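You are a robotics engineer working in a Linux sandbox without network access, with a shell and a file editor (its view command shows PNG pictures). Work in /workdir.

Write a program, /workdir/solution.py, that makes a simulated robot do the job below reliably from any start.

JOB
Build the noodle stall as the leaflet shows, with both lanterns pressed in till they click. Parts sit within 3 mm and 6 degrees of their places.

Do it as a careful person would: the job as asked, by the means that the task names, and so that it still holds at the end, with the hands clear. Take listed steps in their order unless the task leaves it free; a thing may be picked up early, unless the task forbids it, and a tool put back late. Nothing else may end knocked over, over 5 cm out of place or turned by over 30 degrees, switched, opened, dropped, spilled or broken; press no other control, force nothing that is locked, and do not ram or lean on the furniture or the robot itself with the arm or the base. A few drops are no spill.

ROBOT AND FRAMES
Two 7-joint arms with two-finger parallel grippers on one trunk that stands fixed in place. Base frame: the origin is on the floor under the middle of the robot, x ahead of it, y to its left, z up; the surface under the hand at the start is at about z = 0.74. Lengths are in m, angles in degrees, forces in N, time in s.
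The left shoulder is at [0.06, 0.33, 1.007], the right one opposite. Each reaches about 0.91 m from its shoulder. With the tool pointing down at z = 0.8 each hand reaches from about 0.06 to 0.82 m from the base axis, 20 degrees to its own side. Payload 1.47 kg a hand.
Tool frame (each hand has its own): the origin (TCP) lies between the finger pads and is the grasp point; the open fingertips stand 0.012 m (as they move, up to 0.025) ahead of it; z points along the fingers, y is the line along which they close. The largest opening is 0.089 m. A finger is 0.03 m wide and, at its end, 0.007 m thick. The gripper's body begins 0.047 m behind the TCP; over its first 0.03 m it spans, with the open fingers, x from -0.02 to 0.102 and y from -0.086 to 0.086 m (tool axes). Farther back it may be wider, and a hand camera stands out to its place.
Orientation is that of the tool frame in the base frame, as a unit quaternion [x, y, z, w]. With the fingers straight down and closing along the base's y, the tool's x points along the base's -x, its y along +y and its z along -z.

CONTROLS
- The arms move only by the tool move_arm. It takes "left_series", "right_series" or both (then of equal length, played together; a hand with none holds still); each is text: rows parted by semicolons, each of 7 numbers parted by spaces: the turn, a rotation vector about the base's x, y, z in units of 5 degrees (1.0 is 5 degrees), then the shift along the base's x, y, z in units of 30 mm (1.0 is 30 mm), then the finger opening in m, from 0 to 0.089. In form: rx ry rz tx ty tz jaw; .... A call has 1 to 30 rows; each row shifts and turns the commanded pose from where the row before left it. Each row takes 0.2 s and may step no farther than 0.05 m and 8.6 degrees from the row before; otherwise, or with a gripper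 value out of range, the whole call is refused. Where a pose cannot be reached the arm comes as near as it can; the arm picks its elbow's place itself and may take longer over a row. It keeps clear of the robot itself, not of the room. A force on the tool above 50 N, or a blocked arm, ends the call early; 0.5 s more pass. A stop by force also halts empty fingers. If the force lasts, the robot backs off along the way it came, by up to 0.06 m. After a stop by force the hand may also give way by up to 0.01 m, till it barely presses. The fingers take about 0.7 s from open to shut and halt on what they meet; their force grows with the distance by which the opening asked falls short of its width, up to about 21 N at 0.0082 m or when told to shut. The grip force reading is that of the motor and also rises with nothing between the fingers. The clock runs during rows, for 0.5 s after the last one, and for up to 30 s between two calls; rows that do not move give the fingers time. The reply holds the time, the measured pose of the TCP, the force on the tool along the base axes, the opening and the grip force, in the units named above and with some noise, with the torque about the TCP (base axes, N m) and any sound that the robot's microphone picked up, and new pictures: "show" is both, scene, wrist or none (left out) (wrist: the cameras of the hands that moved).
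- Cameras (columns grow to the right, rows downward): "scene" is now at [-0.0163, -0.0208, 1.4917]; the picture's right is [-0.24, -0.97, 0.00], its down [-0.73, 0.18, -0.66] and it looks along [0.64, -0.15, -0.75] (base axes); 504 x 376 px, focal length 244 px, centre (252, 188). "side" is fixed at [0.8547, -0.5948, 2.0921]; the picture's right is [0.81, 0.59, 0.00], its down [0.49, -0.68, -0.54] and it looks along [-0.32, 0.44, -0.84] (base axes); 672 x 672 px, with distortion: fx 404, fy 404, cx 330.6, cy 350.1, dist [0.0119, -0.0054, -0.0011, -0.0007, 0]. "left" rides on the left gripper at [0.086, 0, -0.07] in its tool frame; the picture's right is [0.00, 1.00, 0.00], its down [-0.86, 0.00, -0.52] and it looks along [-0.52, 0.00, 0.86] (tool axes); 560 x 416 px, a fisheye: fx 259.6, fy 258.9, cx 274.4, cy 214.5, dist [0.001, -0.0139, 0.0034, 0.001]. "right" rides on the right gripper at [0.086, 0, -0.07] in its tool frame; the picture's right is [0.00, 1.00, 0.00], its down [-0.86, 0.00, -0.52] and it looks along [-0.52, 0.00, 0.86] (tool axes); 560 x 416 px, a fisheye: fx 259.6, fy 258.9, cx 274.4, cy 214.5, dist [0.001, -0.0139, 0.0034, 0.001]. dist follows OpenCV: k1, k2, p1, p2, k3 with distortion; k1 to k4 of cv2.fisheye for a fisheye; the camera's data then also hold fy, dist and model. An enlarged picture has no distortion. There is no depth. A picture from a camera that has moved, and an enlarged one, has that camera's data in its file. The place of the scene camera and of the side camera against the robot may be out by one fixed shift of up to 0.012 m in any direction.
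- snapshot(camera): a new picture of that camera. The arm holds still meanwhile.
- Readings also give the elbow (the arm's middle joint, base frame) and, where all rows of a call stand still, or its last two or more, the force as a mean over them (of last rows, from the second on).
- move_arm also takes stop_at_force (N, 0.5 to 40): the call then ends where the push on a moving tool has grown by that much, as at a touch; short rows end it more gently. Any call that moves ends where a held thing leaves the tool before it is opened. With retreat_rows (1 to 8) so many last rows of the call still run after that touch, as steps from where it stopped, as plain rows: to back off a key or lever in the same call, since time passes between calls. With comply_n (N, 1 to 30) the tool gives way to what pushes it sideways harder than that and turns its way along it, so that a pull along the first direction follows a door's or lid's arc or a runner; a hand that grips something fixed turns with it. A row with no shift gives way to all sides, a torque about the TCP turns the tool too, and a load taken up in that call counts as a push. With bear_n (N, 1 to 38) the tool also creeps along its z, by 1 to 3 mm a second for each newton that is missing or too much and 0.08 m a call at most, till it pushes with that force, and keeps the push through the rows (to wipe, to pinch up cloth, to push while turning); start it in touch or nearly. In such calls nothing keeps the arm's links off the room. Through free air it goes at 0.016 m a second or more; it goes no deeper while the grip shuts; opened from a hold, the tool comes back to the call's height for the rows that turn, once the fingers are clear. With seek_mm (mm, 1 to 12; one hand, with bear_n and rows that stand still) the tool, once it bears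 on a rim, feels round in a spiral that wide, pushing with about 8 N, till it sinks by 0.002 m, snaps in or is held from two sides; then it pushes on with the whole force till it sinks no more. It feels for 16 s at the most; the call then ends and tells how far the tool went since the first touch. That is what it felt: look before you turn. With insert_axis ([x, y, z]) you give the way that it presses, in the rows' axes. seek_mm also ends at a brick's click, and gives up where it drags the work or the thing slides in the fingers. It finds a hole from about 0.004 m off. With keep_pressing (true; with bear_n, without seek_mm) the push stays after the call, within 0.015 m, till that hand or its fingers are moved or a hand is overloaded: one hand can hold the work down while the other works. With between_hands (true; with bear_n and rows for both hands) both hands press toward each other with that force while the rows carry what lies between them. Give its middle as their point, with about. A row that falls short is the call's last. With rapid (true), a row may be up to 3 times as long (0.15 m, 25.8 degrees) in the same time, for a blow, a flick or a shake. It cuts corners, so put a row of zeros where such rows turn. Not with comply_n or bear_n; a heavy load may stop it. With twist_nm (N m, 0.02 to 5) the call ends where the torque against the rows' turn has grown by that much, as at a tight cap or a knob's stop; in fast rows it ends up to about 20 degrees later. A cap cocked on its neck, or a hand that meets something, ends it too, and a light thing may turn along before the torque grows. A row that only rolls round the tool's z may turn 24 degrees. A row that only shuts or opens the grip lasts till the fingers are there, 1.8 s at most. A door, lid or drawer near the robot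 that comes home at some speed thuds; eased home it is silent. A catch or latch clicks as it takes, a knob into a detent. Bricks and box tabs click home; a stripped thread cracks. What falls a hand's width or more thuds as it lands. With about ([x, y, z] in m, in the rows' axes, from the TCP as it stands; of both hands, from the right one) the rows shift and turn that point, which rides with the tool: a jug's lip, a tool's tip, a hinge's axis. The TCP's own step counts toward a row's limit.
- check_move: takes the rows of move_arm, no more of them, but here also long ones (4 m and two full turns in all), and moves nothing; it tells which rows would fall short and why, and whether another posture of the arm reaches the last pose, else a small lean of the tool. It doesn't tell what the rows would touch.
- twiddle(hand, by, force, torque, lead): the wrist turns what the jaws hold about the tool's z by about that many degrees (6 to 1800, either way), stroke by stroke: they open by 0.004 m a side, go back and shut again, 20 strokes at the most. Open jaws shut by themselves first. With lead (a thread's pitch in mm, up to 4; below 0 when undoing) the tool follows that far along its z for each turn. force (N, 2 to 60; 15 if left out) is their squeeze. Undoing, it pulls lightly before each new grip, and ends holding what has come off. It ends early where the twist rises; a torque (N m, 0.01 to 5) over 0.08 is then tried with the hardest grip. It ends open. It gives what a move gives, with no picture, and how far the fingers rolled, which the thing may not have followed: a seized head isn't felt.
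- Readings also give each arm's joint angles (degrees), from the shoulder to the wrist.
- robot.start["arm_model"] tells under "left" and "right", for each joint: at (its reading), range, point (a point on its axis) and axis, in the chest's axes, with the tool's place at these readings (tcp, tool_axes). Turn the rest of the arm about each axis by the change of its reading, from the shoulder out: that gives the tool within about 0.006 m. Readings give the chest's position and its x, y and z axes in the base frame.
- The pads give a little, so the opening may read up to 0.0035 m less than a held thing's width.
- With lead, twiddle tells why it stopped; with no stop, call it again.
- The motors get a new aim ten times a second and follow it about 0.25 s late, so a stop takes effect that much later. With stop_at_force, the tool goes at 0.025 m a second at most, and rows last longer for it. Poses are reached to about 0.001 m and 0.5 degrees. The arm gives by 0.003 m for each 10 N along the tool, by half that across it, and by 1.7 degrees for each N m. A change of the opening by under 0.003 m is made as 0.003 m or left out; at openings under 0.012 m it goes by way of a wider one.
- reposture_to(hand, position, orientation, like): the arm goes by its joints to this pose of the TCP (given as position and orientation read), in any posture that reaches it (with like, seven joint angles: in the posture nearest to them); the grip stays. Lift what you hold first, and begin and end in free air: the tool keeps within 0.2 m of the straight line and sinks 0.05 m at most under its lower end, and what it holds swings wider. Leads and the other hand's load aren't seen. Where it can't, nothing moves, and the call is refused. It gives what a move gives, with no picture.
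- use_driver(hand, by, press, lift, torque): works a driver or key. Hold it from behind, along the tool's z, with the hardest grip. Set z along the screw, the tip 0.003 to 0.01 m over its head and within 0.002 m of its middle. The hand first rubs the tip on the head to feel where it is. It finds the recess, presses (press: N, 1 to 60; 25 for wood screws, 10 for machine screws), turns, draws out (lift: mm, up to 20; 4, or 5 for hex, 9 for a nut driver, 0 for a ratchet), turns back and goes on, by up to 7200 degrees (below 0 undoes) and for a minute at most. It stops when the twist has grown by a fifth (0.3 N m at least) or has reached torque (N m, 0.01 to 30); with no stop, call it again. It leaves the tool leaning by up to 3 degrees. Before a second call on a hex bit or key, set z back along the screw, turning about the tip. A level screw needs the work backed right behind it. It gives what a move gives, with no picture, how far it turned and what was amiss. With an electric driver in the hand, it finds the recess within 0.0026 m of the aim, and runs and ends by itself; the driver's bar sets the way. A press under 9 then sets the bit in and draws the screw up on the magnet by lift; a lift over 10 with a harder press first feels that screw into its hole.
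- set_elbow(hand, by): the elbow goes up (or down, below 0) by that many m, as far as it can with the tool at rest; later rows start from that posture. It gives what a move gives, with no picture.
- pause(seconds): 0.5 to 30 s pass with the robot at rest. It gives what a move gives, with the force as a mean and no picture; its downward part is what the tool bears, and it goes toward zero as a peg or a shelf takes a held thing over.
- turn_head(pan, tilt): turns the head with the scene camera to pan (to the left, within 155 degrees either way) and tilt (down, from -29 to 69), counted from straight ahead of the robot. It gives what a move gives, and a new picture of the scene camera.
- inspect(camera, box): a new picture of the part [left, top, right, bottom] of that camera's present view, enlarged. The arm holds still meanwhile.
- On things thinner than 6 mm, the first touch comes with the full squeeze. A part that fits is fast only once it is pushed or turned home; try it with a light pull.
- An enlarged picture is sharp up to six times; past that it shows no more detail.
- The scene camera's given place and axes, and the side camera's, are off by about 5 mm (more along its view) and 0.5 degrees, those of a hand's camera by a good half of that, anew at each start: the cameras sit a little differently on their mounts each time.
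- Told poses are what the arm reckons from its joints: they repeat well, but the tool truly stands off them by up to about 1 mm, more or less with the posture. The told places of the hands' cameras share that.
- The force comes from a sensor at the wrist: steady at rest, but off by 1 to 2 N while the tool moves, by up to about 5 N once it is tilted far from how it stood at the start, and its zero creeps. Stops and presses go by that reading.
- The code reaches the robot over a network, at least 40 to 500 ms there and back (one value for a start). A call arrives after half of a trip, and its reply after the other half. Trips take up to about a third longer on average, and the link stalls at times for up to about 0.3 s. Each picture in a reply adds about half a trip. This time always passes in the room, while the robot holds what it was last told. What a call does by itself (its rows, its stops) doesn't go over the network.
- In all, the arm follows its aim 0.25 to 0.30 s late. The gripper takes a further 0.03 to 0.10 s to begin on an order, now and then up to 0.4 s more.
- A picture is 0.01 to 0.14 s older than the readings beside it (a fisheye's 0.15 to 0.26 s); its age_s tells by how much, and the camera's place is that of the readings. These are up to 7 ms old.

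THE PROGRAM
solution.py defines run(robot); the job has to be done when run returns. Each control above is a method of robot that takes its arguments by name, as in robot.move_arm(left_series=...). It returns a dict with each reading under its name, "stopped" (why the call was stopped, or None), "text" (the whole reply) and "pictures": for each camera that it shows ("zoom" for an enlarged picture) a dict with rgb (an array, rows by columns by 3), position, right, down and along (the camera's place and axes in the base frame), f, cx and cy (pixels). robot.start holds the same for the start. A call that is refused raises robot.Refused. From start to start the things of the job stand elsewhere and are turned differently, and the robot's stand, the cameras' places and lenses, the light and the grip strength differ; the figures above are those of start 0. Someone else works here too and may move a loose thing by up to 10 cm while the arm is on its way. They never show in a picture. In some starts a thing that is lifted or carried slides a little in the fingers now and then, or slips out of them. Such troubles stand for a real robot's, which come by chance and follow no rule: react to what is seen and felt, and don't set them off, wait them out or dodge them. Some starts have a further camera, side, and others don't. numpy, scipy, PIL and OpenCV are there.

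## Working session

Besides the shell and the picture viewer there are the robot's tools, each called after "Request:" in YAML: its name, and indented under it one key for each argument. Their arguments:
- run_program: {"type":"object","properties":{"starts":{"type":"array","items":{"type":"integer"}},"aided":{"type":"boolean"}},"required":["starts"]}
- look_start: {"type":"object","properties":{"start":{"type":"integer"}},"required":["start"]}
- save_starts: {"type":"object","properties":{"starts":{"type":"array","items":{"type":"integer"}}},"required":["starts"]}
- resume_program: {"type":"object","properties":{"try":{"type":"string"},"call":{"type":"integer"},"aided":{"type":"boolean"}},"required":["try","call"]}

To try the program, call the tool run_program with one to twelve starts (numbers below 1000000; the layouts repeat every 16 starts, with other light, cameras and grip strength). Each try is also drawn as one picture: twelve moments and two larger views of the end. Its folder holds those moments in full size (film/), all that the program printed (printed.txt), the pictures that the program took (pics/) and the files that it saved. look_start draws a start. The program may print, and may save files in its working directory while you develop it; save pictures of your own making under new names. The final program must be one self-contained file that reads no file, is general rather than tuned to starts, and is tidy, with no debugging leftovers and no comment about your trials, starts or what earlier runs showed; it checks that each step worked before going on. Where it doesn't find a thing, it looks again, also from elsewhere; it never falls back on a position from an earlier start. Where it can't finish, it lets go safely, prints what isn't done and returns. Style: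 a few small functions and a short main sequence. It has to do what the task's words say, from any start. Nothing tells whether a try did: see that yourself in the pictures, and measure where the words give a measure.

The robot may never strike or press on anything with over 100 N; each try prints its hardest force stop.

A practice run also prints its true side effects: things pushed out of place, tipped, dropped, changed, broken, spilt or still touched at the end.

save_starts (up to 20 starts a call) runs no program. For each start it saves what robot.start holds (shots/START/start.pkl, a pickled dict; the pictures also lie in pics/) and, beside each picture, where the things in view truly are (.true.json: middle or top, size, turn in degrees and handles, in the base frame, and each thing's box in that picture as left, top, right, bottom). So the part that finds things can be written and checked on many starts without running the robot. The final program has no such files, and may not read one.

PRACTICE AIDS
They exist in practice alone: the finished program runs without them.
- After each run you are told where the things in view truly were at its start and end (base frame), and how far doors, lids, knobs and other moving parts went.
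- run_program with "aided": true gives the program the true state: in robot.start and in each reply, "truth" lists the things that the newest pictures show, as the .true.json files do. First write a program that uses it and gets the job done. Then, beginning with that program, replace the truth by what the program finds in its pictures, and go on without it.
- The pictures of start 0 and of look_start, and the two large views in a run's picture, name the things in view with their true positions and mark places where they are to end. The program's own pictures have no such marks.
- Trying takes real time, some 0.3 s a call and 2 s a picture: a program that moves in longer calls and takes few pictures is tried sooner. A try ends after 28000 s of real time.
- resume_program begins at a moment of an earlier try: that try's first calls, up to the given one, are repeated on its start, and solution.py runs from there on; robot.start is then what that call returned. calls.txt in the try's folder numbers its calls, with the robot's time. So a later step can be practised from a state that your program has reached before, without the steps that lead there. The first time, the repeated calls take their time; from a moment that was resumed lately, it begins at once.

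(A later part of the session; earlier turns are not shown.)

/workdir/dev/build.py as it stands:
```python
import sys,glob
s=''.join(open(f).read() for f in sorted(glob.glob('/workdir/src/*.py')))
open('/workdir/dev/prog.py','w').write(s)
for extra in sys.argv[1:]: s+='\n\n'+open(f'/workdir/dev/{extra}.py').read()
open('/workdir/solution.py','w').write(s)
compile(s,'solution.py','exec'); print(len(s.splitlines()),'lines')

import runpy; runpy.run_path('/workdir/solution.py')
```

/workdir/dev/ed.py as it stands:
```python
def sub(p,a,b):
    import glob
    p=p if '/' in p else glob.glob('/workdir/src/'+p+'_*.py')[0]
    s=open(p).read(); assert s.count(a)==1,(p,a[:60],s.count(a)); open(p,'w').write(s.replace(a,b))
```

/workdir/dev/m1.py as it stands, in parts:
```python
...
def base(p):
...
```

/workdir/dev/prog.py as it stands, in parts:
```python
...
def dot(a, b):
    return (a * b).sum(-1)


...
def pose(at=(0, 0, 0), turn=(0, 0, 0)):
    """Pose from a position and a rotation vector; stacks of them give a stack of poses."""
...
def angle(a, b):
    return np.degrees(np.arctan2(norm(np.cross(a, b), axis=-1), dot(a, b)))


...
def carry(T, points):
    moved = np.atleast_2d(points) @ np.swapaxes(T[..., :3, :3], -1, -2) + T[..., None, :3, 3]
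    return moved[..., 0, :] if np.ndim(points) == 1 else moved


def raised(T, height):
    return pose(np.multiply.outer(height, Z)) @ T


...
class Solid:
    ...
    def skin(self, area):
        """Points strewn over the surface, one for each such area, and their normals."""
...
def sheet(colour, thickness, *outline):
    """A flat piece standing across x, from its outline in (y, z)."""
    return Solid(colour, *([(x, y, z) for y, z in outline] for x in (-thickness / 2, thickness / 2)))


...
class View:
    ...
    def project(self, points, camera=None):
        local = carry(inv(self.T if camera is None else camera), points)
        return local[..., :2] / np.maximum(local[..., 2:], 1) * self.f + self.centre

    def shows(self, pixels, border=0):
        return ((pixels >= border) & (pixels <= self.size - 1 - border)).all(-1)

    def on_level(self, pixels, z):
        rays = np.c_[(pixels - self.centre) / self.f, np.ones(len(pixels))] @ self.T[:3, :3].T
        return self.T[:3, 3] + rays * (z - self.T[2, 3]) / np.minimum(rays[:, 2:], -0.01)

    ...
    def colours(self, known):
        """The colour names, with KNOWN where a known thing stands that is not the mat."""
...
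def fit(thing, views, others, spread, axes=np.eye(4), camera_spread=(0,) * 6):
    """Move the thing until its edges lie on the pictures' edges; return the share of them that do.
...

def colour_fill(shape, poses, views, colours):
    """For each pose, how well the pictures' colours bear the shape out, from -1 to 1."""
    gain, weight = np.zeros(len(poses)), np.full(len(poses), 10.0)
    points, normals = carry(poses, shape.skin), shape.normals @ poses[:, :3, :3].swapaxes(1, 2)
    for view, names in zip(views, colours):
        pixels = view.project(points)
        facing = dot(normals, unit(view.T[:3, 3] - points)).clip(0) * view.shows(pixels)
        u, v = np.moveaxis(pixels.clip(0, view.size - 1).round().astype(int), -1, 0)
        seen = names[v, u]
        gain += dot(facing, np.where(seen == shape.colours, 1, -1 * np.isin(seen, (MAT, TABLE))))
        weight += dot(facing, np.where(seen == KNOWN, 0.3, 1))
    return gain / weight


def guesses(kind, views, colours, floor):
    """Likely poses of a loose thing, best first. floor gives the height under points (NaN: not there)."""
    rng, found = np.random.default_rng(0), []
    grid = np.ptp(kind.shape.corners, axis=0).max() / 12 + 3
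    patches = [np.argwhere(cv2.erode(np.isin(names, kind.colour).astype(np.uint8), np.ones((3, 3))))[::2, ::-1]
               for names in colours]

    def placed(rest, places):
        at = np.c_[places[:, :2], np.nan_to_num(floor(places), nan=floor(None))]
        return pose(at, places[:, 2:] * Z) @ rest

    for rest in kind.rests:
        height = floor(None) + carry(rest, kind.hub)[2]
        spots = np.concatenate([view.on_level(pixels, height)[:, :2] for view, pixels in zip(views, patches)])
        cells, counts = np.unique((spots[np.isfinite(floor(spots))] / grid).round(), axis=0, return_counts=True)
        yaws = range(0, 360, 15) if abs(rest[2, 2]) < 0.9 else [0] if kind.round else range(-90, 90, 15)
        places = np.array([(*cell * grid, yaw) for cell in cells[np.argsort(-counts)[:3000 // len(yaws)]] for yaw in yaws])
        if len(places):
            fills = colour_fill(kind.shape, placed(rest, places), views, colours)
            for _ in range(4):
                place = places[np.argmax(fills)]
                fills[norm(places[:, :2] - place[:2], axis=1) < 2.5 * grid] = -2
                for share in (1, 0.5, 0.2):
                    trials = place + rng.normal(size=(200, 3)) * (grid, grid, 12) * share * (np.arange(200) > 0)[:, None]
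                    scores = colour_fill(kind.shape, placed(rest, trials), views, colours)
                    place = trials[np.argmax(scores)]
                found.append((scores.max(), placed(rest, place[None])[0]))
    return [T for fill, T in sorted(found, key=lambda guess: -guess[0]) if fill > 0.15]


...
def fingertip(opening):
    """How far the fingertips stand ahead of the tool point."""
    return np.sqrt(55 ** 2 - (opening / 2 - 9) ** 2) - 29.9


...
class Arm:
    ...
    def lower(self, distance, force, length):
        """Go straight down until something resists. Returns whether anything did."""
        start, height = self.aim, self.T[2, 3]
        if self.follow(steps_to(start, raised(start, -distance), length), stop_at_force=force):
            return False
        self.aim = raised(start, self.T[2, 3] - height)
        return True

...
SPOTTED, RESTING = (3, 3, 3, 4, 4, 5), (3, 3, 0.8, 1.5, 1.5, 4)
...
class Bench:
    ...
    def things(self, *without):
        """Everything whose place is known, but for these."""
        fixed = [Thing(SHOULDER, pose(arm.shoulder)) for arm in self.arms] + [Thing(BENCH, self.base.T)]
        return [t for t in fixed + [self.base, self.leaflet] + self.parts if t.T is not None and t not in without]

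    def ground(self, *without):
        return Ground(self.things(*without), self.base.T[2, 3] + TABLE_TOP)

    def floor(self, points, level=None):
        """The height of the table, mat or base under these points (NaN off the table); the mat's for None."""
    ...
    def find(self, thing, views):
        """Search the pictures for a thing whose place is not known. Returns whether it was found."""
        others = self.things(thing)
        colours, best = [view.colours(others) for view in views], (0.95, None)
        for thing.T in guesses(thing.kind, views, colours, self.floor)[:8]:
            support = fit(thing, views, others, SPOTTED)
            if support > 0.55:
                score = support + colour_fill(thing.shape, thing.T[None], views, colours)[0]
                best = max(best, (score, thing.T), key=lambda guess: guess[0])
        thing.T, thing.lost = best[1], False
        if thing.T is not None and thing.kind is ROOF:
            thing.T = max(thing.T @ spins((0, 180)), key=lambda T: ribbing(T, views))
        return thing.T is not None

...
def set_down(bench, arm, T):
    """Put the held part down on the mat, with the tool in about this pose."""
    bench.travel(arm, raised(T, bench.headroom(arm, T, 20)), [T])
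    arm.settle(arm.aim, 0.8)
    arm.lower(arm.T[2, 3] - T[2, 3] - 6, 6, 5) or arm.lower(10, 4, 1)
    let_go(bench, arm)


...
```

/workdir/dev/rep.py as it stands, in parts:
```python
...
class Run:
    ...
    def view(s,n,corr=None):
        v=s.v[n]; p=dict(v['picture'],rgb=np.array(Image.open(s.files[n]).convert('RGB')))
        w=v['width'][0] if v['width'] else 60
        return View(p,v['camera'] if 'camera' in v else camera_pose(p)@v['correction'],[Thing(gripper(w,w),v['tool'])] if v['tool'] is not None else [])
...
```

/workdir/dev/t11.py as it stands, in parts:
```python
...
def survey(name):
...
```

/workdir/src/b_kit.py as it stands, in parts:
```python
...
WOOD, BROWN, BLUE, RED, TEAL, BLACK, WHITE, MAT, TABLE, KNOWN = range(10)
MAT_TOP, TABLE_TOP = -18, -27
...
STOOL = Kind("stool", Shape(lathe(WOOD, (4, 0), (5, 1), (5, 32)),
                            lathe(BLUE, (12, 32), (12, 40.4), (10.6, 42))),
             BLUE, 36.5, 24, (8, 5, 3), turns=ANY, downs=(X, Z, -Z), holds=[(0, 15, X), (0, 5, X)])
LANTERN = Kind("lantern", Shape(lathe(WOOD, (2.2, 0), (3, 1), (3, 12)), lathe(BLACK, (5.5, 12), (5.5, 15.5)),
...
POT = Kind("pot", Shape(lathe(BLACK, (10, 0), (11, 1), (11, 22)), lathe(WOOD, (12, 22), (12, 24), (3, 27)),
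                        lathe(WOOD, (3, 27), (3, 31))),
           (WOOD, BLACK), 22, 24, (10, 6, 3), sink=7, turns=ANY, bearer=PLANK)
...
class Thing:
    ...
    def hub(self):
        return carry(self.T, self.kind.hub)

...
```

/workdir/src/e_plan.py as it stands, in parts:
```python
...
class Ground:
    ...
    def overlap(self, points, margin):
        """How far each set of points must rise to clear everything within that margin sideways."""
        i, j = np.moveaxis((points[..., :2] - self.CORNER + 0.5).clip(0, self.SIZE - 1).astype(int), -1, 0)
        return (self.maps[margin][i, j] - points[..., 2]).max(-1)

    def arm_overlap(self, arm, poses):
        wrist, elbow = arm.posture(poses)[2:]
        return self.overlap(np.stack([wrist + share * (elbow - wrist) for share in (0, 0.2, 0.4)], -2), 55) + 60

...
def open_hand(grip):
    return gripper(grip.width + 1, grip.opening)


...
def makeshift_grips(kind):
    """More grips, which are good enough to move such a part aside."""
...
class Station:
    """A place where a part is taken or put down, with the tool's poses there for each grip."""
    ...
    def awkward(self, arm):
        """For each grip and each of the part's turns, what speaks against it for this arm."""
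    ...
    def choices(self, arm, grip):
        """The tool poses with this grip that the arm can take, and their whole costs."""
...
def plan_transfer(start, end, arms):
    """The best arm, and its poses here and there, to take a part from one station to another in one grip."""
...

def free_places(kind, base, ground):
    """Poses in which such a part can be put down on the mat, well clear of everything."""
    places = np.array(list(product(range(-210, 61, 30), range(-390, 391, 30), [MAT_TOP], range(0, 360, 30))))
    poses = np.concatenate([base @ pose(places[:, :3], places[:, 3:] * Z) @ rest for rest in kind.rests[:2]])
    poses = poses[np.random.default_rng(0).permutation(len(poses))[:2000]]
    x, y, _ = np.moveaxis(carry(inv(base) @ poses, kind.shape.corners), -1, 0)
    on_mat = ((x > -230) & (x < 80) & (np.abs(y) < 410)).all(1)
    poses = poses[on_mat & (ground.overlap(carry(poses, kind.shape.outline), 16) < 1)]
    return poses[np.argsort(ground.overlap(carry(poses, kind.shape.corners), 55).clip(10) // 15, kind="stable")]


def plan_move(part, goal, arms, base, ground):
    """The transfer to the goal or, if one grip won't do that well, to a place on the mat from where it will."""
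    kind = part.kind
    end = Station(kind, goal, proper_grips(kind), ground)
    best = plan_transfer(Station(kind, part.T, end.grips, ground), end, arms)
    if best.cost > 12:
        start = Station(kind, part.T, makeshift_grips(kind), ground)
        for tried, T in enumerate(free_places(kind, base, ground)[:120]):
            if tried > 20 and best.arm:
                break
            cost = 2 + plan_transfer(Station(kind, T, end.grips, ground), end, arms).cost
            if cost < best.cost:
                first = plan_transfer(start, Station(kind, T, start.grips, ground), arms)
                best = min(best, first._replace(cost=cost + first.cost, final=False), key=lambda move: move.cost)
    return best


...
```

```bash
cd /workdir/dev; cat > t16.py <<'E'
from t11 import *
b=survey('012_start12'); r=Run('012_start12')
views=[r.view(n) for n in r.log['finds'][0]['views']]
thing=[p for p in b.parts if p.kind is POT][0]
at=carry(b.base.T,(-274,-129,-15))
others=b.things(thing); colours=[v.colours(others) for v in views]
for T in guesses(POT,views,colours,b.floor)[:8]:
    thing.T=T; f0=colour_fill(thing.shape,thing.T[None],views,colours)[0]; h0=carry(inv(b.base.T),thing.hub)
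    s=fit(thing,views,others,SPOTTED); f=colour_fill(thing.shape,thing.T[None],views,colours)[0]
    print(h0,round(f0,2),'->',carry(inv(b.base.T),thing.hub),thing.T[:3,2],round(s,2),round(f,2))
ims=[]
for v,c in zip(views,colours):
    u=v.project(at)
    if v.shows(u,5) and dot(at-v.T[:3,3],v.T[:3,2])>0:
        x,y=u.astype(int); sl=np.s_[max(0,y-60):y+60,max(0,x-60):x+60]
        ims+= [cv2.resize(v.rgb[sl].astype(np.uint8),None,fx=3,fy=3),cv2.resize(LUT[c[sl]],None,fx=3,fy=3,interpolation=0)]
sheet(ims,4)
E
python3 t16.py; grep -i -A3 "pot" ../shots/12/pics/*scene.true.json | head -30
```

```text
[-175.    20.7   -6. ] 0.56 -> [-171.3   23.   -10.1] [ 1.  -0.1  0.1] 0.52 0.52
[-173.9   12.4   -6.1] 0.53 -> [-171.6   12.1   -6.2] [ 1.  -0.2  0. ] 0.45 0.49
[-288.1  321.5    4.6] 0.49 -> [-283.8  320.     3.4] [ 0. -0.  1.] 0.35 0.44
[-175.1    3.9   -6.1] 0.47 -> [-182.3    2.3   -5.8] [ 0.7 -0.7  0.1] 0.4 0.36
[-190.6   22.5   -6. ] 0.47 -> [-198.2   20.9   -6.7] [-0.6  0.8  0. ] 0.37 0.38
[-186.2   17.     4.1] 0.4 -> [-184.2   13.4    3.7] [-0.  0.  1.] 0.36 0.38
[-185.2   11.9    4.1] 0.4 -> [-183.8   11.7    3.4] [0. 0. 1.] 0.33 0.37
[-184.7   -4.3    4. ] 0.38 -> [-182.8   -5.1    5.1] [ 0. -0.  1.] 0.47 0.36
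{"time_s": 0.0, "things": [{"name": "stall post", "centre": [0.63, -0.322, 0.817], "size": [0.012, 0.012, 0.136], "yaw": -90.0, "tilt": 0, "foot_top_z": [0.749, 0.885], "box": [275, 145, 280, 170]}, {"name": "stall post", "centre": [0.63, -0.382, 0.817], "size": [0.012, 0.012, 0.136], "yaw": -90.0, "tilt": 0, "foot_top_z": [0.749, 0.885], "box": [289, 142, 295, 167]}, {"name": "stall post", "centre": [0.63, -0.442, 0.817], "size": [0.012, 0.012, 0.136], "yaw": -90.0, "tilt": 0, "foot_top_z": [0.749, 0.885], "box": [302, 139, 310, 164]}, {"name": "stall post", "centre": [0.63, -0.502, 0.817], "size": [0.012, 0.012, 0.136], "yaw": -90.0, "tilt": 0, "foot_top_z": [0.749, 0.885], "box": [315, 136, 324, 161]}, {"name": "peg stool", "centre": [0.663, -0.343, 0.77], "size": [0.024, 0.024, 0.042], "yaw": -86.0, "tilt": 0, "foot_top_z": [0.749, 0.791]}, {"name": "peg stool", "centre": [0.581, -0.342, 0.77], "size": [0.024, 0.024, 0.042], "yaw": 70.0, "tilt": 0, "foot_top_z": [0.749, 0.791], "box": [283, 169, 289, 179]}, {"name": "peg stool", "centre": [0.443, -0.547, 0.77], "size": [0.024, 0.024, 0.042], "yaw": -152.0, "tilt": 0, "foot_top_z": [0.749, 0.791], "box": [348, 184, 355, 194]}, {"name": "menu wall", "centre": [0.46, 0.143, 0.803], "size": [0.136, 0.004, 0.108], "yaw": -90.0, "tilt": 0, "foot_top_z": [0.749, 0.857], "box": [128, 211, 182, 239]}, {"name": "window wall", "centre": [0.412, 0.193, 0.788], "size": [0.064, 0.004, 0.078], "yaw": -90.0, "tilt": 0, "foot_top_z": [0.749, 0.827], "box": [127, 236, 157, 255]}, {"name": "window wall", "centre": [0.412, 0.093, 0.788], "size": [0.064, 0.004, 0.078], "yaw": -90.0, "tilt": 0, "foot_top_z": [0.749, 0.827], "box": [162, 228, 188, 246]}, {"name": "counter block", "centre": [0.417, -0.183, 0.775], "size": [0.132, 0.022, 0.052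], "yaw": 93.0, "tilt": 0, "foot_top_z": [0.749, 0.801], "box": [240, 205, 279, 230]}, {"name": "counter plank", "centre": [0.365, -0.152, 0.762], "size": [0.188, 0.036, 0.007], "yaw": -90.0, "tilt": 0, "foot_top_z": [0.759, 0.766], "box": [226, 223, 284, 247]}, {"name": "noodle pot", "centre": [0.312, -0.287, 0.751], "size": [0.024, 0.024, 0.031], "yaw": 87.0, "tilt": 87, "foot_top_z": [0.737, 0.766], "box": [295, 234, 304, 245]}, {"name": "gable beam", "centre": [0.515, -0.382, 0.774], "size": [0.014, 0.138, 0.051], "yaw": 0.0, "tilt": 0, "foot_top_z": [0.749, 0.8], "box": [284, 178, 319, 193]}, {"name": "gable beam", "centre": [0.465, -0.382, 0.774], "size": [0.014, 0.138, 0.051], "yaw": 0.0, "tilt": 0, "foot_top_z": [0.749, 0.8], "box": [289, 188, 325, 204]}, {"name": "shop curtain", "centre": [0.412, -0.427, 0.77], "size": [0.186, 0.006, 0.042], "yaw": -90.0, "tilt": 0, "foot_top_z": [0.749, 0.791], "box": [301, 193, 350, 211]}]}
```

View /workdir/v.png

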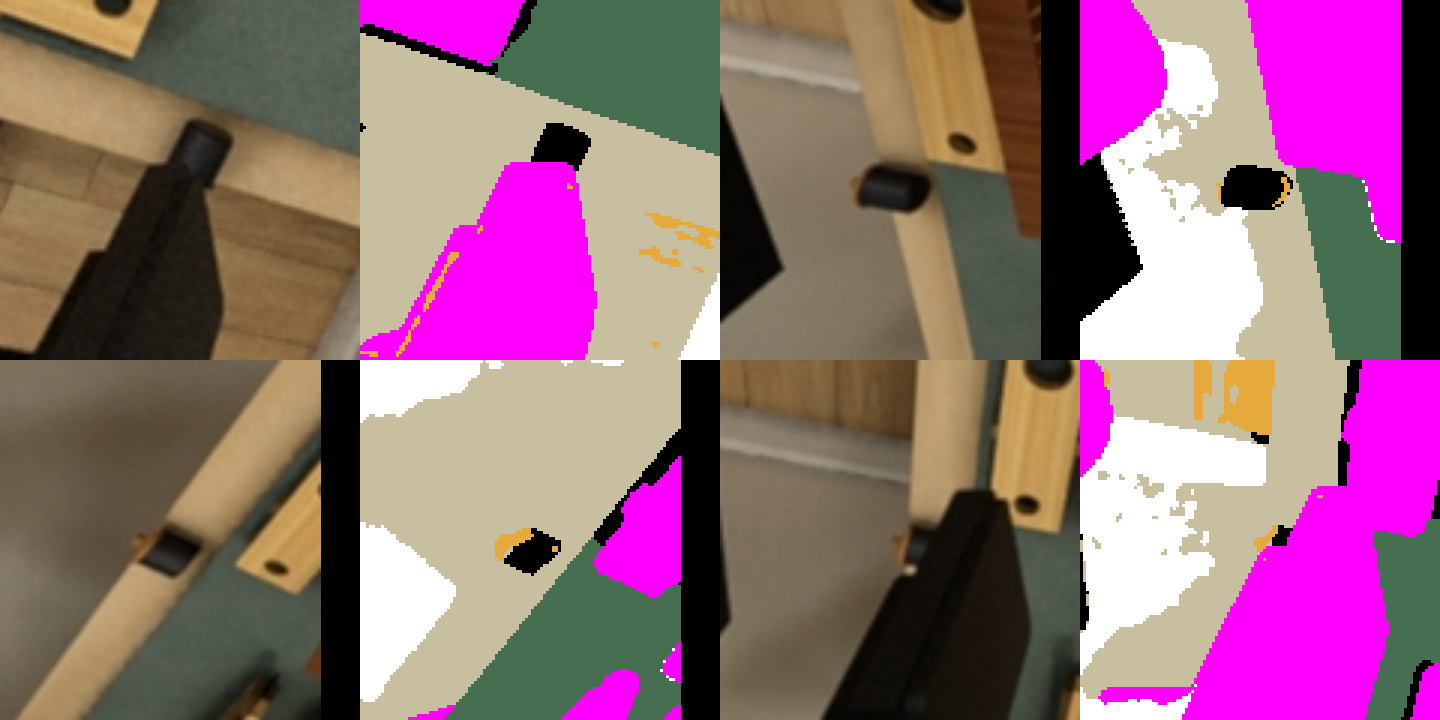

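```bash
cd /workdir/dev; cat > t16.py <<'E'
from t11 import *
b=survey('012_start12'); r=Run('012_start12')
views=[r.view(n) for n in r.log['finds'][0]['views']]
thing=[p for p in b.parts if p.kind is POT][0]
others=b.things(thing); colours=[v.colours(others) for v in views]
at=carry(b.base.T,(-269,-130,-27))
Ts=pose(at,np.arange(0,360,15)[:,None]*Z)@POT.rests[1]
f=colour_fill(thing.shape,Ts,views,colours); print(f)
thing.T=Ts[np.argmax(f)]; print(fit(thing,views,others,SPOTTED),colour_fill(thing.shape,thing.T[None],views,colours),carry(inv(b.base.T),thing.hub),thing.T[:3,2])
kind=POT;floor=b.floor
grid = np.ptp(kind.shape.corners, axis=0).max() / 12 + 3
for col in (WOOD,BLACK,(WOOD,BLACK)):
  patches = [np.argwhere(cv2.erode(np.isin(names, col).astype(np.uint8), np.ones((3, 3))))[::2, ::-1] for names in colours]
  rest=kind.rests[1]; height = floor(None) + carry(rest, kind.hub)[2]
  spots = np.concatenate([view.on_level(pixels, height)[:, :2] for view, pixels in zip(views, patches)])
  cells, counts = np.unique((spots[np.isfinite(floor(spots))] / grid).round(), axis=0, return_counts=True)
  o=np.argsort(-counts); d=norm(cells[o]*grid-thing.hub[:2],axis=1); print(len(cells),np.where(d<10)[0],counts[o][d<10],counts[o][:5])
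E
python3 t16.py
```

```text
[-0.3 -0.2 -0.2 -0.1 -0.1 -0.  -0.   0.   0.1  0.1  0.2  0.3  0.4  0.4  0.3  0.2  0.1 -0.  -0.1 -0.1 -0.1 -0.2 -0.3 -0.3]
0.70625 [0.5] [-270.1 -129.8  -15.1] [-1.   0.   0.1]
258 [126 170] [5 3] [43 39 39 38 38]
1023 [300 454 599 854] [12  8  5  2] [45 45 41 40 38]
1185 [ 275  494  747  918  997 1113] [16  9  5  3  2  1] [45 45 44 44 42]
```

```bash
cd /workdir/dev; python3 - <<'E'
from ed import sub
sub('c','''def colour_fill(shape, poses, views, colours):
    """For each pose, how well the pictures' colours bear the shape out, from -1 to 1."""
    gain, weight = np.zeros(len(poses)), np.full(len(poses), 10.0)
    points, normals = carry(poses, shape.skin), shape.normals @ poses[:, :3, :3].swapaxes(1, 2)
''','''def colour_fill(shape, poses, views, colours, stride=1):
    """For each pose, how well the pictures' colours bear the shape out, from -1 to 1."""
    gain, weight = np.zeros(len(poses)), np.full(len(poses), 10 / stride)
    points, normals = carry(poses, shape.skin[::stride]), shape.normals[::stride] @ poses[:, :3, :3].swapaxes(1, 2)
''')
sub('c','np.where(seen == shape.colours, 1,','np.where(seen == shape.colours[::stride], 1,')
sub('c','[:3000 // len(yaws)]]','[:20000 // len(yaws)]]')
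sub('c','''            fills = colour_fill(kind.shape, placed(rest, places), views, colours)
            for _ in range(4):''','''            fills = colour_fill(kind.shape, placed(rest, places), views, colours, 5)
            for _ in range(6):''')
sub('f','self.floor)[:8]:','self.floor)[:12]:')
sub('b','holds=[(0, 15, X), (0, 5, X)])','holds=[(0, 22, X), (0, 14, X), (0, 5, X)])')
sub('e','first = plan_transfer(start, Station(kind, T, start.grips, ground), arms)','first = plan_transfer(start, Station(kind, raised(T, 3), start.grips, ground), arms)')
sub('e','''def free_places(kind, base, ground):
    """Poses in which such a part can be put down on the mat, well clear of everything."""
''','''def free_places(part, base, ground):
    """Poses in which the part can be put down on the mat, those that are near and well clear first."""
    kind = part.kind
''')
sub('e','''    return poses[np.argsort(ground.overlap(carry(poses, kind.shape.corners), 55).clip(10) // 15, kind="stable")]''','''    crowding = ground.overlap(carry(poses, kind.shape.corners), 55).clip(10)
    return poses[np.argsort(crowding + norm(poses[:, :3, 3] - part.hub, axis=1) / 10)]''')
sub('e','free_places(kind, base, ground)[:120]','free_places(part, base, ground)[:120]')
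sub('g','arm.lower(arm.T[2, 3] - T[2, 3] - 6, 6, 5) or arm.lower(10, 4, 1)','arm.lower(arm.T[2, 3] - T[2, 3] - 4, 6, 5) or arm.lower(12, 4, 1)')
E
python3 build.py; rm cache/12.pkl; time python3 t11.py 012_start7 012_start12
```

```text
1381 lines
012_start7
  stool [  40. -439.  -27.] 0.3 r tilt 1>0 roll 4>25 tcp [ 0. -0. 54.] True w24 to [-87.   0.  42.] 12.8s
  stool [  91. -179.  -22.] 19.5 r tilt 15>2 roll -150>83 tcp [-20.   2.  42.] False w25 to [ -1. 150.  19.] 11.6s
  stool [ 33. 136. -10.] 5.3 r tilt 37>40 roll 105>-56 tcp [-18.   2.  47.] True w24 to [-103.   55.   35.] 8.6s
  stool [ 142. -302.   14.] inf None 9.8s
  lantern [ -20. -350.  -16.] 6.3 r tilt 30>50 roll -141>-49 tcp [-18.   2.  68.] True w24 to [-105.   91.   56.] 5.8s
  lantern [ -51. -483.  -25.] 11.6 r tilt 8>8 roll 10>65 tcp [-21.   3.  30.] False w11 to [-183.   99.   14.] 2.9s
012_start12
pot missing
  lantern [ -20. -343.  -16.] 6.1 r tilt 32>50 roll -140>-42 tcp [-18.   2.  68.] True w24 to [-105.   91.   56.] 3.6s
  lantern [ -59. -437.  -25.] 14.0 r tilt 15>2 roll -50>-52 tcp [-19.   8.  65.] False w24 to [ -91. -390.   19.] 2.9s
real	1m43.709s
user	1m51.842s
sys	0m1.216s
```

```bash
cd /workdir/dev; cat > t16.py <<'E'
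from t11 import *
b=survey('012_start12'); r=Run('012_start12')
views=[r.view(n) for n in r.log['finds'][0]['views']]
thing=[p for p in b.parts if p.kind is POT][0]
others=b.things(thing); colours=[v.colours(others) for v in views]
t=time.time()
for T in guesses(POT,views,colours,b.floor):
    thing.T=T; f0=colour_fill(thing.shape,thing.T[None],views,colours)[0]; h0=carry(inv(b.base.T),thing.hub)
    s=fit(thing,views,others,SPOTTED); f=colour_fill(thing.shape,thing.T[None],views,colours)[0]
    print(h0,round(f0,2),'->',carry(inv(b.base.T),thing.hub),thing.T[:3,2],round(s,2),round(f,2),round(time.time()-t))
ims=[]
for v,c in zip(views,colours):
    ims+= [v.rgb.astype(np.uint8),LUT[c]]
sheet([ims[i] for i in (0,1,14,15,12,13)],2,sc=0.8)
b=survey('012_start7')
p=min((p for p in b.parts if p.kind is STOOL),key=lambda p:norm((inv(b.base.T)@p.T)[:2,3]-(142,-302)))
g=b.ground(p); gr=makeshift_grips(STOOL); s=Station(STOOL,p.T,gr,g)
F=free_places(p,b.base.T,g)[:120]; print(len(F),(abs(F[:,2,2])<0.5).sum())
T=F[abs(F[:,2,2])<0.5][0]; e=Station(STOOL,raised(T,3),gr,g); arm=b.arms[0]
print(carry(inv(b.base.T),T[:3,3]),T[:3,2])
for i in range(len(gr)):
    if np.isfinite(s.awkward(arm)[i]).any() and len(s.choices(arm,i)[0]):
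        lean=angle(e.tools[i][:,:3,2],-Z)
        if lean.min()<63: print(i,gr[i].pose[:3,3].round(),gr[i].pose[:3,2].round(2),lean.min().round(),np.isfinite(e.awkward(arm)[i]).sum(),len(e.choices(arm,i)[0]))
E
python3 t16.py
```

```text
[-293.5  314.1   -5.6] 0.69 -> [-291.2  314.2   -6.1] [ 0.7 -0.7  0.1] 0.35 0.68 3
[-295.2  345.1   -5.5] 0.69 -> [-298.2  349.2   -5.5] [ 0.5 -0.9  0.1] 0.3 0.68 3
[-297.3  344.7   -5.5] 0.66 -> [-301.1  343.7   -4.7] [-0.2  1.   0. ] 0.2 0.66 4
[-174.7   20.7   -6. ] 0.57 -> [-171.4   22.7   -9.5] [ 1.  -0.1  0.1] 0.48 0.52 4
[-174.5   15.7   -6. ] 0.56 -> [-170.9   15.1   -8.4] [ 1.  -0.1  0. ] 0.55 0.47 4
[-300.3  137.7   -5.8] 0.52 -> [-304.3  142.    -4.3] [0. 1. 0.] 0.29 0.52 4
[-288.1  321.5    4.6] 0.49 -> [-283.8  320.     3.4] [ 0. -0.  1.] 0.35 0.44 4
[-185.4   18.9    4.1] 0.41 -> [-184.    17.4    4.8] [ 0. -0.  1.] 0.38 0.39 4
[-185.6   18.6    4.1] 0.41 -> [-184.1   17.9    4.9] [0. 0. 1.] 0.39 0.37 4
[-186.     0.5    4.1] 0.39 -> [-183.5   -1.     2.7] [-0. -0.  1.] 0.42 0.37 4
[-183.6  -20.5    4. ] 0.36 -> [-181.3  -21.4    1.4] [0. 0. 1.] 0.45 0.34 4
[-182.2  -48.9    4. ] 0.32 -> [-180.6  -48.9    1.7] [-0.  0.  1.] 0.49 0.3 4
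120 35
[ -57.1 -403.6  -13.4] [-0.9  0.4  0.2]
```

View /workdir/v.png

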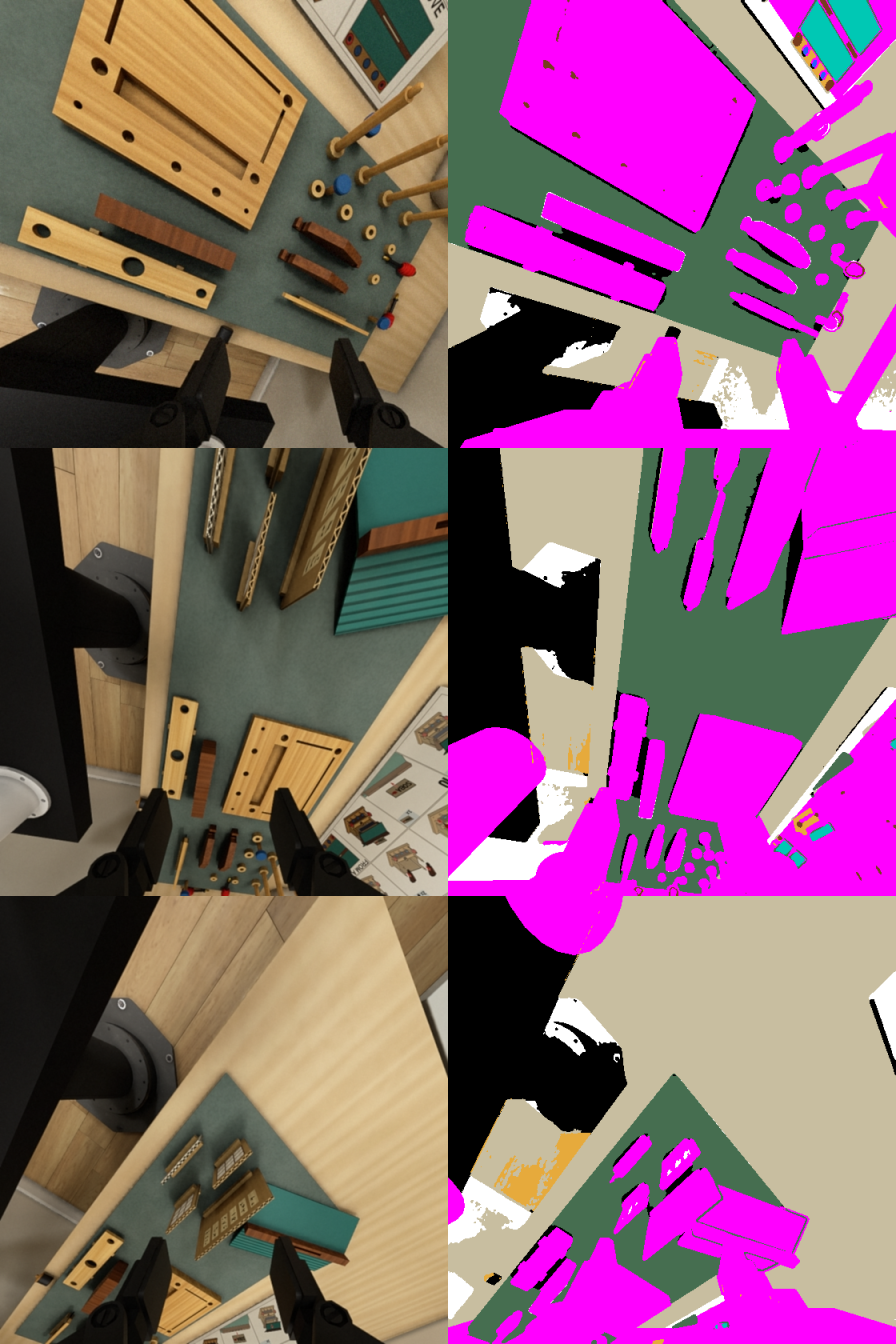

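```bash
cd /workdir/dev; python3 - <<'E'
from ed import sub
sub('c','''def guesses(kind, views, colours, floor):''','''def patch_pixels(names, colour, widest):
    """Pixels in patches of that colour that are no more than so many pixels wide."""
    _, labels, sizes, _ = cv2.connectedComponentsWithStats(np.isin(names, colour).astype(np.uint8))
    fitting = (sizes[:, 2:4].max(1) < widest)[labels] & (labels > 0)
    return np.argwhere(cv2.erode(fitting.astype(np.uint8), np.ones((3, 3))))[::2, ::-1]


def guesses(kind, views, colours, floor):''')
sub('c','''    rng, found = np.random.default_rng(0), []
    grid = np.ptp(kind.shape.corners, axis=0).max() / 12 + 3
    patches = [np.argwhere(cv2.erode(np.isin(names, kind.colour).astype(np.uint8), np.ones((3, 3))))[::2, ::-1]
               for names in colours]
''','''    rng, found, size = np.random.default_rng(0), [], np.ptp(kind.shape.corners, axis=0).max()
    grid = size / 12 + 3
    patches = [patch_pixels(names, kind.colour, 2.5 * size * view.f / (view.T[2, 3] - floor(None)))
               for view, names in zip(views, colours)]
''')
sub('e','''            if tried > 20 and best.arm:
                break
            cost = 2 + plan_transfer(Station(kind, T, end.grips, ground), end, arms).cost
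''','''            if tried > 20 and best.cost < 40:
                break
            cost = 2 + min(plan_transfer(Station(kind, T, end.grips, ground), end, arms).cost, 40)
''')
E
python3 build.py; rm cache/12.pkl; time python3 t11.py 012_start7 012_start12
```

```text
1388 lines
012_start7
  stool [  40. -439.  -27.] 0.3 r tilt 1>0 roll 4>25 tcp [ 0. -0. 54.] True w24 to [-87.   0.  42.] 22.1s
  stool [  91. -179.  -22.] 19.5 r tilt 15>2 roll -150>83 tcp [-20.   2.  42.] False w25 to [ -1. 150.  19.] 21.5s
  stool [ 33. 136. -10.] 5.3 r tilt 37>40 roll 105>-56 tcp [-18.   2.  47.] True w24 to [-103.   55.   35.] 19.3s
  stool [ 142. -302.   14.] 45.4 r tilt 15>15 roll -102>-103 tcp [ -4.   1. -11.] False w10 to [-64. 152.  38.] 20.4s
  stool [-60. 150.  27.] 42.8 r tilt 0>0 roll -105>-105 tcp [ 0.  0. 16.] False w24 to [-60. 150.  11.] 22.0s
  stool [-60. 150.  27.] 42.8 r tilt 0>0 roll -105>-105 tcp [-0.  0. 16.] False w24 to [-60. 150.  11.] 22.5s
  lantern [ -20. -350.  -16.] 6.3 r tilt 30>50 roll -141>-49 tcp [-18.   2.  68.] True w24 to [-105.   91.   56.] 6.2s
  lantern [ -51. -483.  -25.] 11.5 r tilt 8>8 roll 10>65 tcp [-21.   3.  30.] False w11 to [-183.   99.   14.] 3.2s
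012_start12
  pot [-191.  -58.   -8.] 12.2 r tilt 8>7 roll 11>-30 tcp [-17.   2.  32.] False w24 to [-174.  -83.   15.] 3.6s
  pot [-193. -107.   -4.] 6.7 l tilt 37>50 roll 111>64 tcp [-17.   2.  36.] True w24 to [-65.   0.  76.] 0.3s
  lantern [ -20. -343.  -16.] 6.8 r tilt 32>50 roll -140>-42 tcp [-18.   2.  68.] True w24 to [-105.   91.   56.] 3.8s
  lantern [ -59. -437.  -25.] 14.0 r tilt 15>2 roll -50>-52 tcp [-19.   8.  65.] False w24 to [ -91. -390.   19.] 3.2s
real	3m18.534s
user	3m27.188s
sys	0m1.256s
```

```bash
cd /workdir/dev; cat > t16.py <<'E'
from t11 import *
b=survey('012_start12'); r=Run('012_start12')
views=[r.view(n) for n in r.log['finds'][0]['views']]
thing=[p for p in b.parts if p.kind is POT][0]
others=b.things(thing); colours=[v.colours(others) for v in views]
t=time.time()
for T in guesses(POT,views,colours,b.floor):
    thing.T=T; f0=colour_fill(thing.shape,thing.T[None],views,colours)[0]; h0=carry(inv(b.base.T),thing.hub)
    s=fit(thing,views,others,SPOTTED); f=colour_fill(thing.shape,thing.T[None],views,colours)[0]
    print(h0,round(f0,2),'->',carry(inv(b.base.T),thing.hub),thing.T[:3,2],round(s,2),round(f,2),round(time.time()-t))
b=survey('012_start7')
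p=min((p for p in b.parts if p.kind is STOOL),key=lambda p:norm((inv(b.base.T)@p.T)[:2,3]-(142,-302)))
p.T=b.base.T@pose((-60,150,MAT_TOP))@STOOL.rests[1]
g=b.ground(p); gr=makeshift_grips(STOOL); s=Station(STOOL,p.T,gr,g)
F=free_places(p,b.base.T,g)[:120]; print(len(F),(abs(F[:,2,2])<0.5).sum())
T=F[abs(F[:,2,2])<0.5][0]; e=Station(STOOL,raised(T,3),gr,g); arm=b.arms[0]
print(carry(inv(b.base.T),T[:3,3]),T[:3,2])
for i in range(len(gr)):
    if np.isfinite(s.awkward(arm)[i]).any() and len(s.choices(arm,i)[0]):
        lean=angle(e.tools[i][:,:3,2],-Z)
        if lean.min()<63: print(i,gr[i].pose[:3,3].round(),gr[i].pose[:3,2].round(2),lean.min().round(),np.isfinite(e.awkward(arm)[i]).sum(),len(e.choices(arm,i)[0]))
print(sorted({(round(angle(g.pose[:3,2],Z)),g.width,round(carry(g.pose,fingertip(g.width)*Z)[2])) for g in gr if angle(g.pose[:3,2],Z)<100}))
E
python3 t16.py
```

```text
[-174.7   15.    -6. ] 0.56 -> [-170.8   14.6   -7.8] [ 1.  -0.1  0. ] 0.53 0.48 4
[-175.1   22.6   -6. ] 0.56 -> [-171.1   23.7   -9.8] [ 1.  -0.2  0.1] 0.57 0.54 4
[-191.7    1.6   -6.1] 0.49 -> [-198.4    1.7   -8.5] [-0.7 -0.7  0.1] 0.32 0.4 4
[-167.1  -57.2   -6.2] 0.49 -> [-168.8  -57.1   -7.2] [1.  0.1 0. ] 0.71 0.47 4
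[-186.    22.9    4.1] 0.41 -> [-182.8   20.4    1.2] [0. 0. 1.] 0.28 0.37 4
[-186.2   18.9    4.1] 0.41 -> [-184.2   19.4    2.7] [0. 0. 1.] 0.36 0.39 4
[-181.5  -41.2   -6.1] 0.4 -> [-180.8  -44.2   -3.4] [-0.  1.  0.] 0.49 0.36 4
[-185.7    7.     4.1] 0.4 -> [-183.7    5.     3.1] [-0. -0.  1.] 0.39 0.37 4
[-185.7   -1.4    4. ] 0.38 -> [-183.6   -0.6    2.4] [-0. -0.  1.] 0.45 0.36 4
[-252.4 -130.9  -15.3] 0.37 -> [-249.5 -132.   -17.1] [ 1.  -0.1 -0. ] 0.57 0.26 4
[-183.2  -22.3    4. ] 0.36 -> [-181.6  -22.5    1. ] [-0. -0.  1.] 0.47 0.32 5
[-261.2 -128.6   -5.1] 0.32 -> [-259.8 -130.    -8.5] [0.  0.1 1. ] 0.48 0.27 5
120 48
[ 46.4 147.1 -13.4] [0.4 0.9 0.2]
[(0, 10, 7), (0, 10, 9), (0, 10, 13), (0, 10, 16), (0, 10, 18), (0, 10, 22), (0, 10, 24), (0, 10, 26), (0, 10, 30), (0, 24, 38), (0, 24, 40), (0, 24, 42), (0, 24, 44), (10, 24, 38), (10, 24, 39), (10, 24, 40), (10, 24, 41), (10, 24, 43), (10, 24, 44), (10, 24, 46), (15, 10, 7), (15, 10, 9), (15, 10, 13), (15, 10, 16), (15, 10, 18), (15, 10, 22), (15, 10, 24), (15, 10, 26), (15, 11, 7), (15, 11, 9), (15, 11, 13), (15, 11, 16), (15, 11, 18), (15, 12, 16), (15, 12, 18), (15, 12, 22), (15, 12, 24), (15, 12, 26), (15, 18, 30), (15, 19, 30), (15, 20, 30), (15, 24, 38), (15, 24, 40), (15, 24, 44), (15, 25, 38), (15, 25, 40), (15, 25, 44), (20, 24, 37), (20, 24, 39), (20, 24, 41), (20, 24, 42), (20, 24, 44), (20, 24, 46), (30, 10, 7), (30, 10, 8), (30, 10, 12), (30, 10, 16), (30, 10, 17), (30, 10, 21), (30, 10, 24), (30, 11, 7), (30, 11, 8), (30, 11, 9), (30, 12, 12), (30, 12, 25), (30, 13, 12), (30, 13, 15), (30, 13, 16), (30, 13, 17), (30, 14, 17), (30, 14, 21), (30, 14, 23), (30, 14, 25), (30, 15, 23), (30, 21, 26), (30, 23, 29), (30, 24, 36), (30, 24, 37), (30, 24, 38), (30, 24, 39), (30, 24, 40), (30, 24, 41),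 (30, 24, 43), (30, 24, 44), (30, 24, 47), (30, 25, 38), (30, 25, 40), (30, 25, 43), (40, 24, 34), (40, 24, 36), (40, 24, 38), (40, 24, 39), (40, 24, 40), (40, 24, 43), (40, 24, 45), (40, 24, 47), (45, 10, 6), (45, 10, 8), (45, 10, 11), (45, 10, 15), (45, 10, 17), (45, 10, 20), (45, 12, 6), (45, 14, 11), (45, 14, 15), (45, 15, 11), (45, 15, 15), (45, 15, 17), (45, 16, 16), (45, 16, 17), (45, 18, 23), (45, 21, 25), (45, 24, 21), (45, 24, 24), (45, 24, 28), (45, 24, 38), (45, 24, 39), (45, 24, 42), (45, 25, 21), (45, 25, 24), (45, 25, 25), (45, 25, 38), (45, 25, 39), (45, 25, 42), (45, 27, 28), (50, 24, 33), (50, 24, 34), (50, 24, 36), (50, 24, 38), (50, 24, 40), (50, 24, 42), (50, 24, 44), (50, 24, 45), (50, 24, 47), (60, 10, 6), (60, 10, 7), (60, 10, 9), (60, 10, 15), (60, 10, 16), (60, 10, 18), (60, 13, 6), (60, 14, 6), (60, 15, 7), (60, 15, 8), (60, 17, 10), (60, 18, 10), (60, 23, 24), (60, 24, 26), (60, 24, 32), (60, 24, 33), (60, 24, 34), (60, 24, 38), (60, 24, 39), (60, 24, 40), (60, 24, 44), (60, 24, 45), (60, 24, 47), (60, 25, 16), (60, 25, 37), (60, 25, 38), (60, 25, 39), (60, 25, 40), (60, 25, 41), (60, 27, 17), (60, 28, 20), (60, 28, 24), (60, 29, 20), (60, 29, 25), (60, 30, 27), (70, 24, 31), (70, 24, 32), (70, 24, 33), (70, 24, 38), (70, 24, 39), (70, 24, 44), (70, 24, 45), (70, 24, 46), (75, 10, 6), (75, 10, 7), (75, 10, 15), (75, 10, 16), (75, 17, 6), (75, 18, 7), (75, 18, 8), (75, 19, 8), (75, 23, 23), (75, 24, 23), (75, 24, 24), (75, 24, 37), (75, 24, 38), (75, 24, 39), (75, 25, 37), (75, 25, 38), (75, 25, 39), (75, 28, 16), (75, 29, 16), (75, 29, 17), (75, 30, 18), (75, 31, 24), (75, 31, 25), (80, 24, 30), (80, 24, 31), (80, 24, 37), (80, 24, 38), (80, 24, 44), (80, 24, 45), (90, 10, 5), (90, 10, 14), (90, 19, 6), (90, 24, 22), (90, 24, 29), (90, 24, 30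), (90, 24, 36), (90, 24, 44), (90, 25, 36), (90, 25, 37), (90, 30, 16)]
```

```bash
cd /workdir/dev; cat > t16.py <<'E'
from t11 import *
b=survey('012_start7')
p=min((p for p in b.parts if p.kind is STOOL),key=lambda p:norm((inv(b.base.T)@p.T)[:2,3]-(142,-302)))
p.T=b.base.T@pose((-60,150,MAT_TOP))@STOOL.rests[1]
g=b.ground(p); gr=makeshift_grips(STOOL); s=Station(STOOL,p.T,gr,g)
print(p.T)
arm=b.arms[0]
for i in range(len(gr)):
    a=angle(gr[i].pose[:3,2],Z)
    if 40<a<70 and gr[i].width==10:
        t=s.tools[i]; pts=carry(t,open_hand(gr[i]).shape.outline)
        print(i,round(a),gr[i].pose[:3,3].round(),np.isfinite(s.awkward(arm)[i]).sum(),g.overlap(pts,2).min().round(),g.arm_overlap(arm,t).min().round(),len(s.choices(arm,i)[0]))
E
python3 t16.py | head -40
```

```text
[[  0.6  -0.8  -0.  564.1]
 [ -0.8  -0.6  -0.   43.1]
 [  0.    0.   -1.  790.5]
 [  0.    0.    0.    1. ]]
1462 45 [-0. 12.  2.] 12 40.0 -188.0 0
1464 45 [-0. 15. -1.] 12 37.0 -191.0 0
1467 45 [-0. 16. -2.] 12 36.0 -192.0 0
1469 45 [ 0. 12.  2.] 12 40.0 -188.0 0
1471 45 [ 0. 15. -1.] 12 37.0 -191.0 0
1473 45 [ 0. 16. -2.] 12 36.0 -192.0 0
1475 60 [-0. 15.  6.] 11 41.0 -149.0 0
1476 60 [-0. 18.  4.] 11 39.0 -151.0 0
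1479 60 [-0. 20.  3.] 11 38.0 -152.0 0
1482 60 [-0. 15.  6.] 13 41.0 -149.0 0
1484 60 [ 0. 18.  4.] 13 39.0 -151.0 0
1487 60 [ 0. 20.  3.] 13 38.0 -152.0 0
1674 60 [ -0. -15.   6.] 13 41.0 -149.0 0
1677 60 [ -0. -18.   4.] 13 39.0 -151.0 0
1680 60 [ -0. -20.   3.] 13 38.0 -152.0 0
1683 60 [  0. -15.   6.] 11 41.0 -149.0 0
1686 60 [  0. -18.   4.] 11 39.0 -151.0 0
1689 60 [  0. -20.   3.] 11 38.0 -152.0 0
1692 45 [ -0. -12.   2.] 12 40.0 -188.0 0
1695 45 [ -0. -15.  -1.] 12 37.0 -191.0 0
1697 45 [ -0. -16.  -2.] 12 36.0 -192.0 0
1700 45 [  0. -12.   2.] 12 40.0 -188.0 0
1702 45 [  0. -15.  -1.] 12 37.0 -191.0 0
1704 45 [  0. -16.  -2.] 12 36.0 -192.0 0
1790 45 [-0. 12. -7.] 12 31.0 -186.0 0
1792 45 [ -0.  15. -10.] 12 28.0 -194.0 0
1793 45 [ -0.  16. -11.] 12 27.0 -196.0 0
1796 45 [ 0. 12. -7.] 12 31.0 -186.0 0
1797 45 [  0.  15. -10.] 12 28.0 -194.0 0
1798 45 [  0.  16. -11.] 12 27.0 -196.0 0
1801 60 [-0. 15. -3.] 12 32.0 -158.0 0
1803 60 [-0. 18. -5.] 12 30.0 -160.0 0
1805 60 [-0. 20. -6.] 12 29.0 -161.0 0
1807 60 [ 0. 15. -3.] 13 32.0 -158.0 0
1810 60 [ 0. 18. -5.] 13 30.0 -160.0 0
1813 60 [ 0. 20. -6.] 13 29.0 -161.0 0
```

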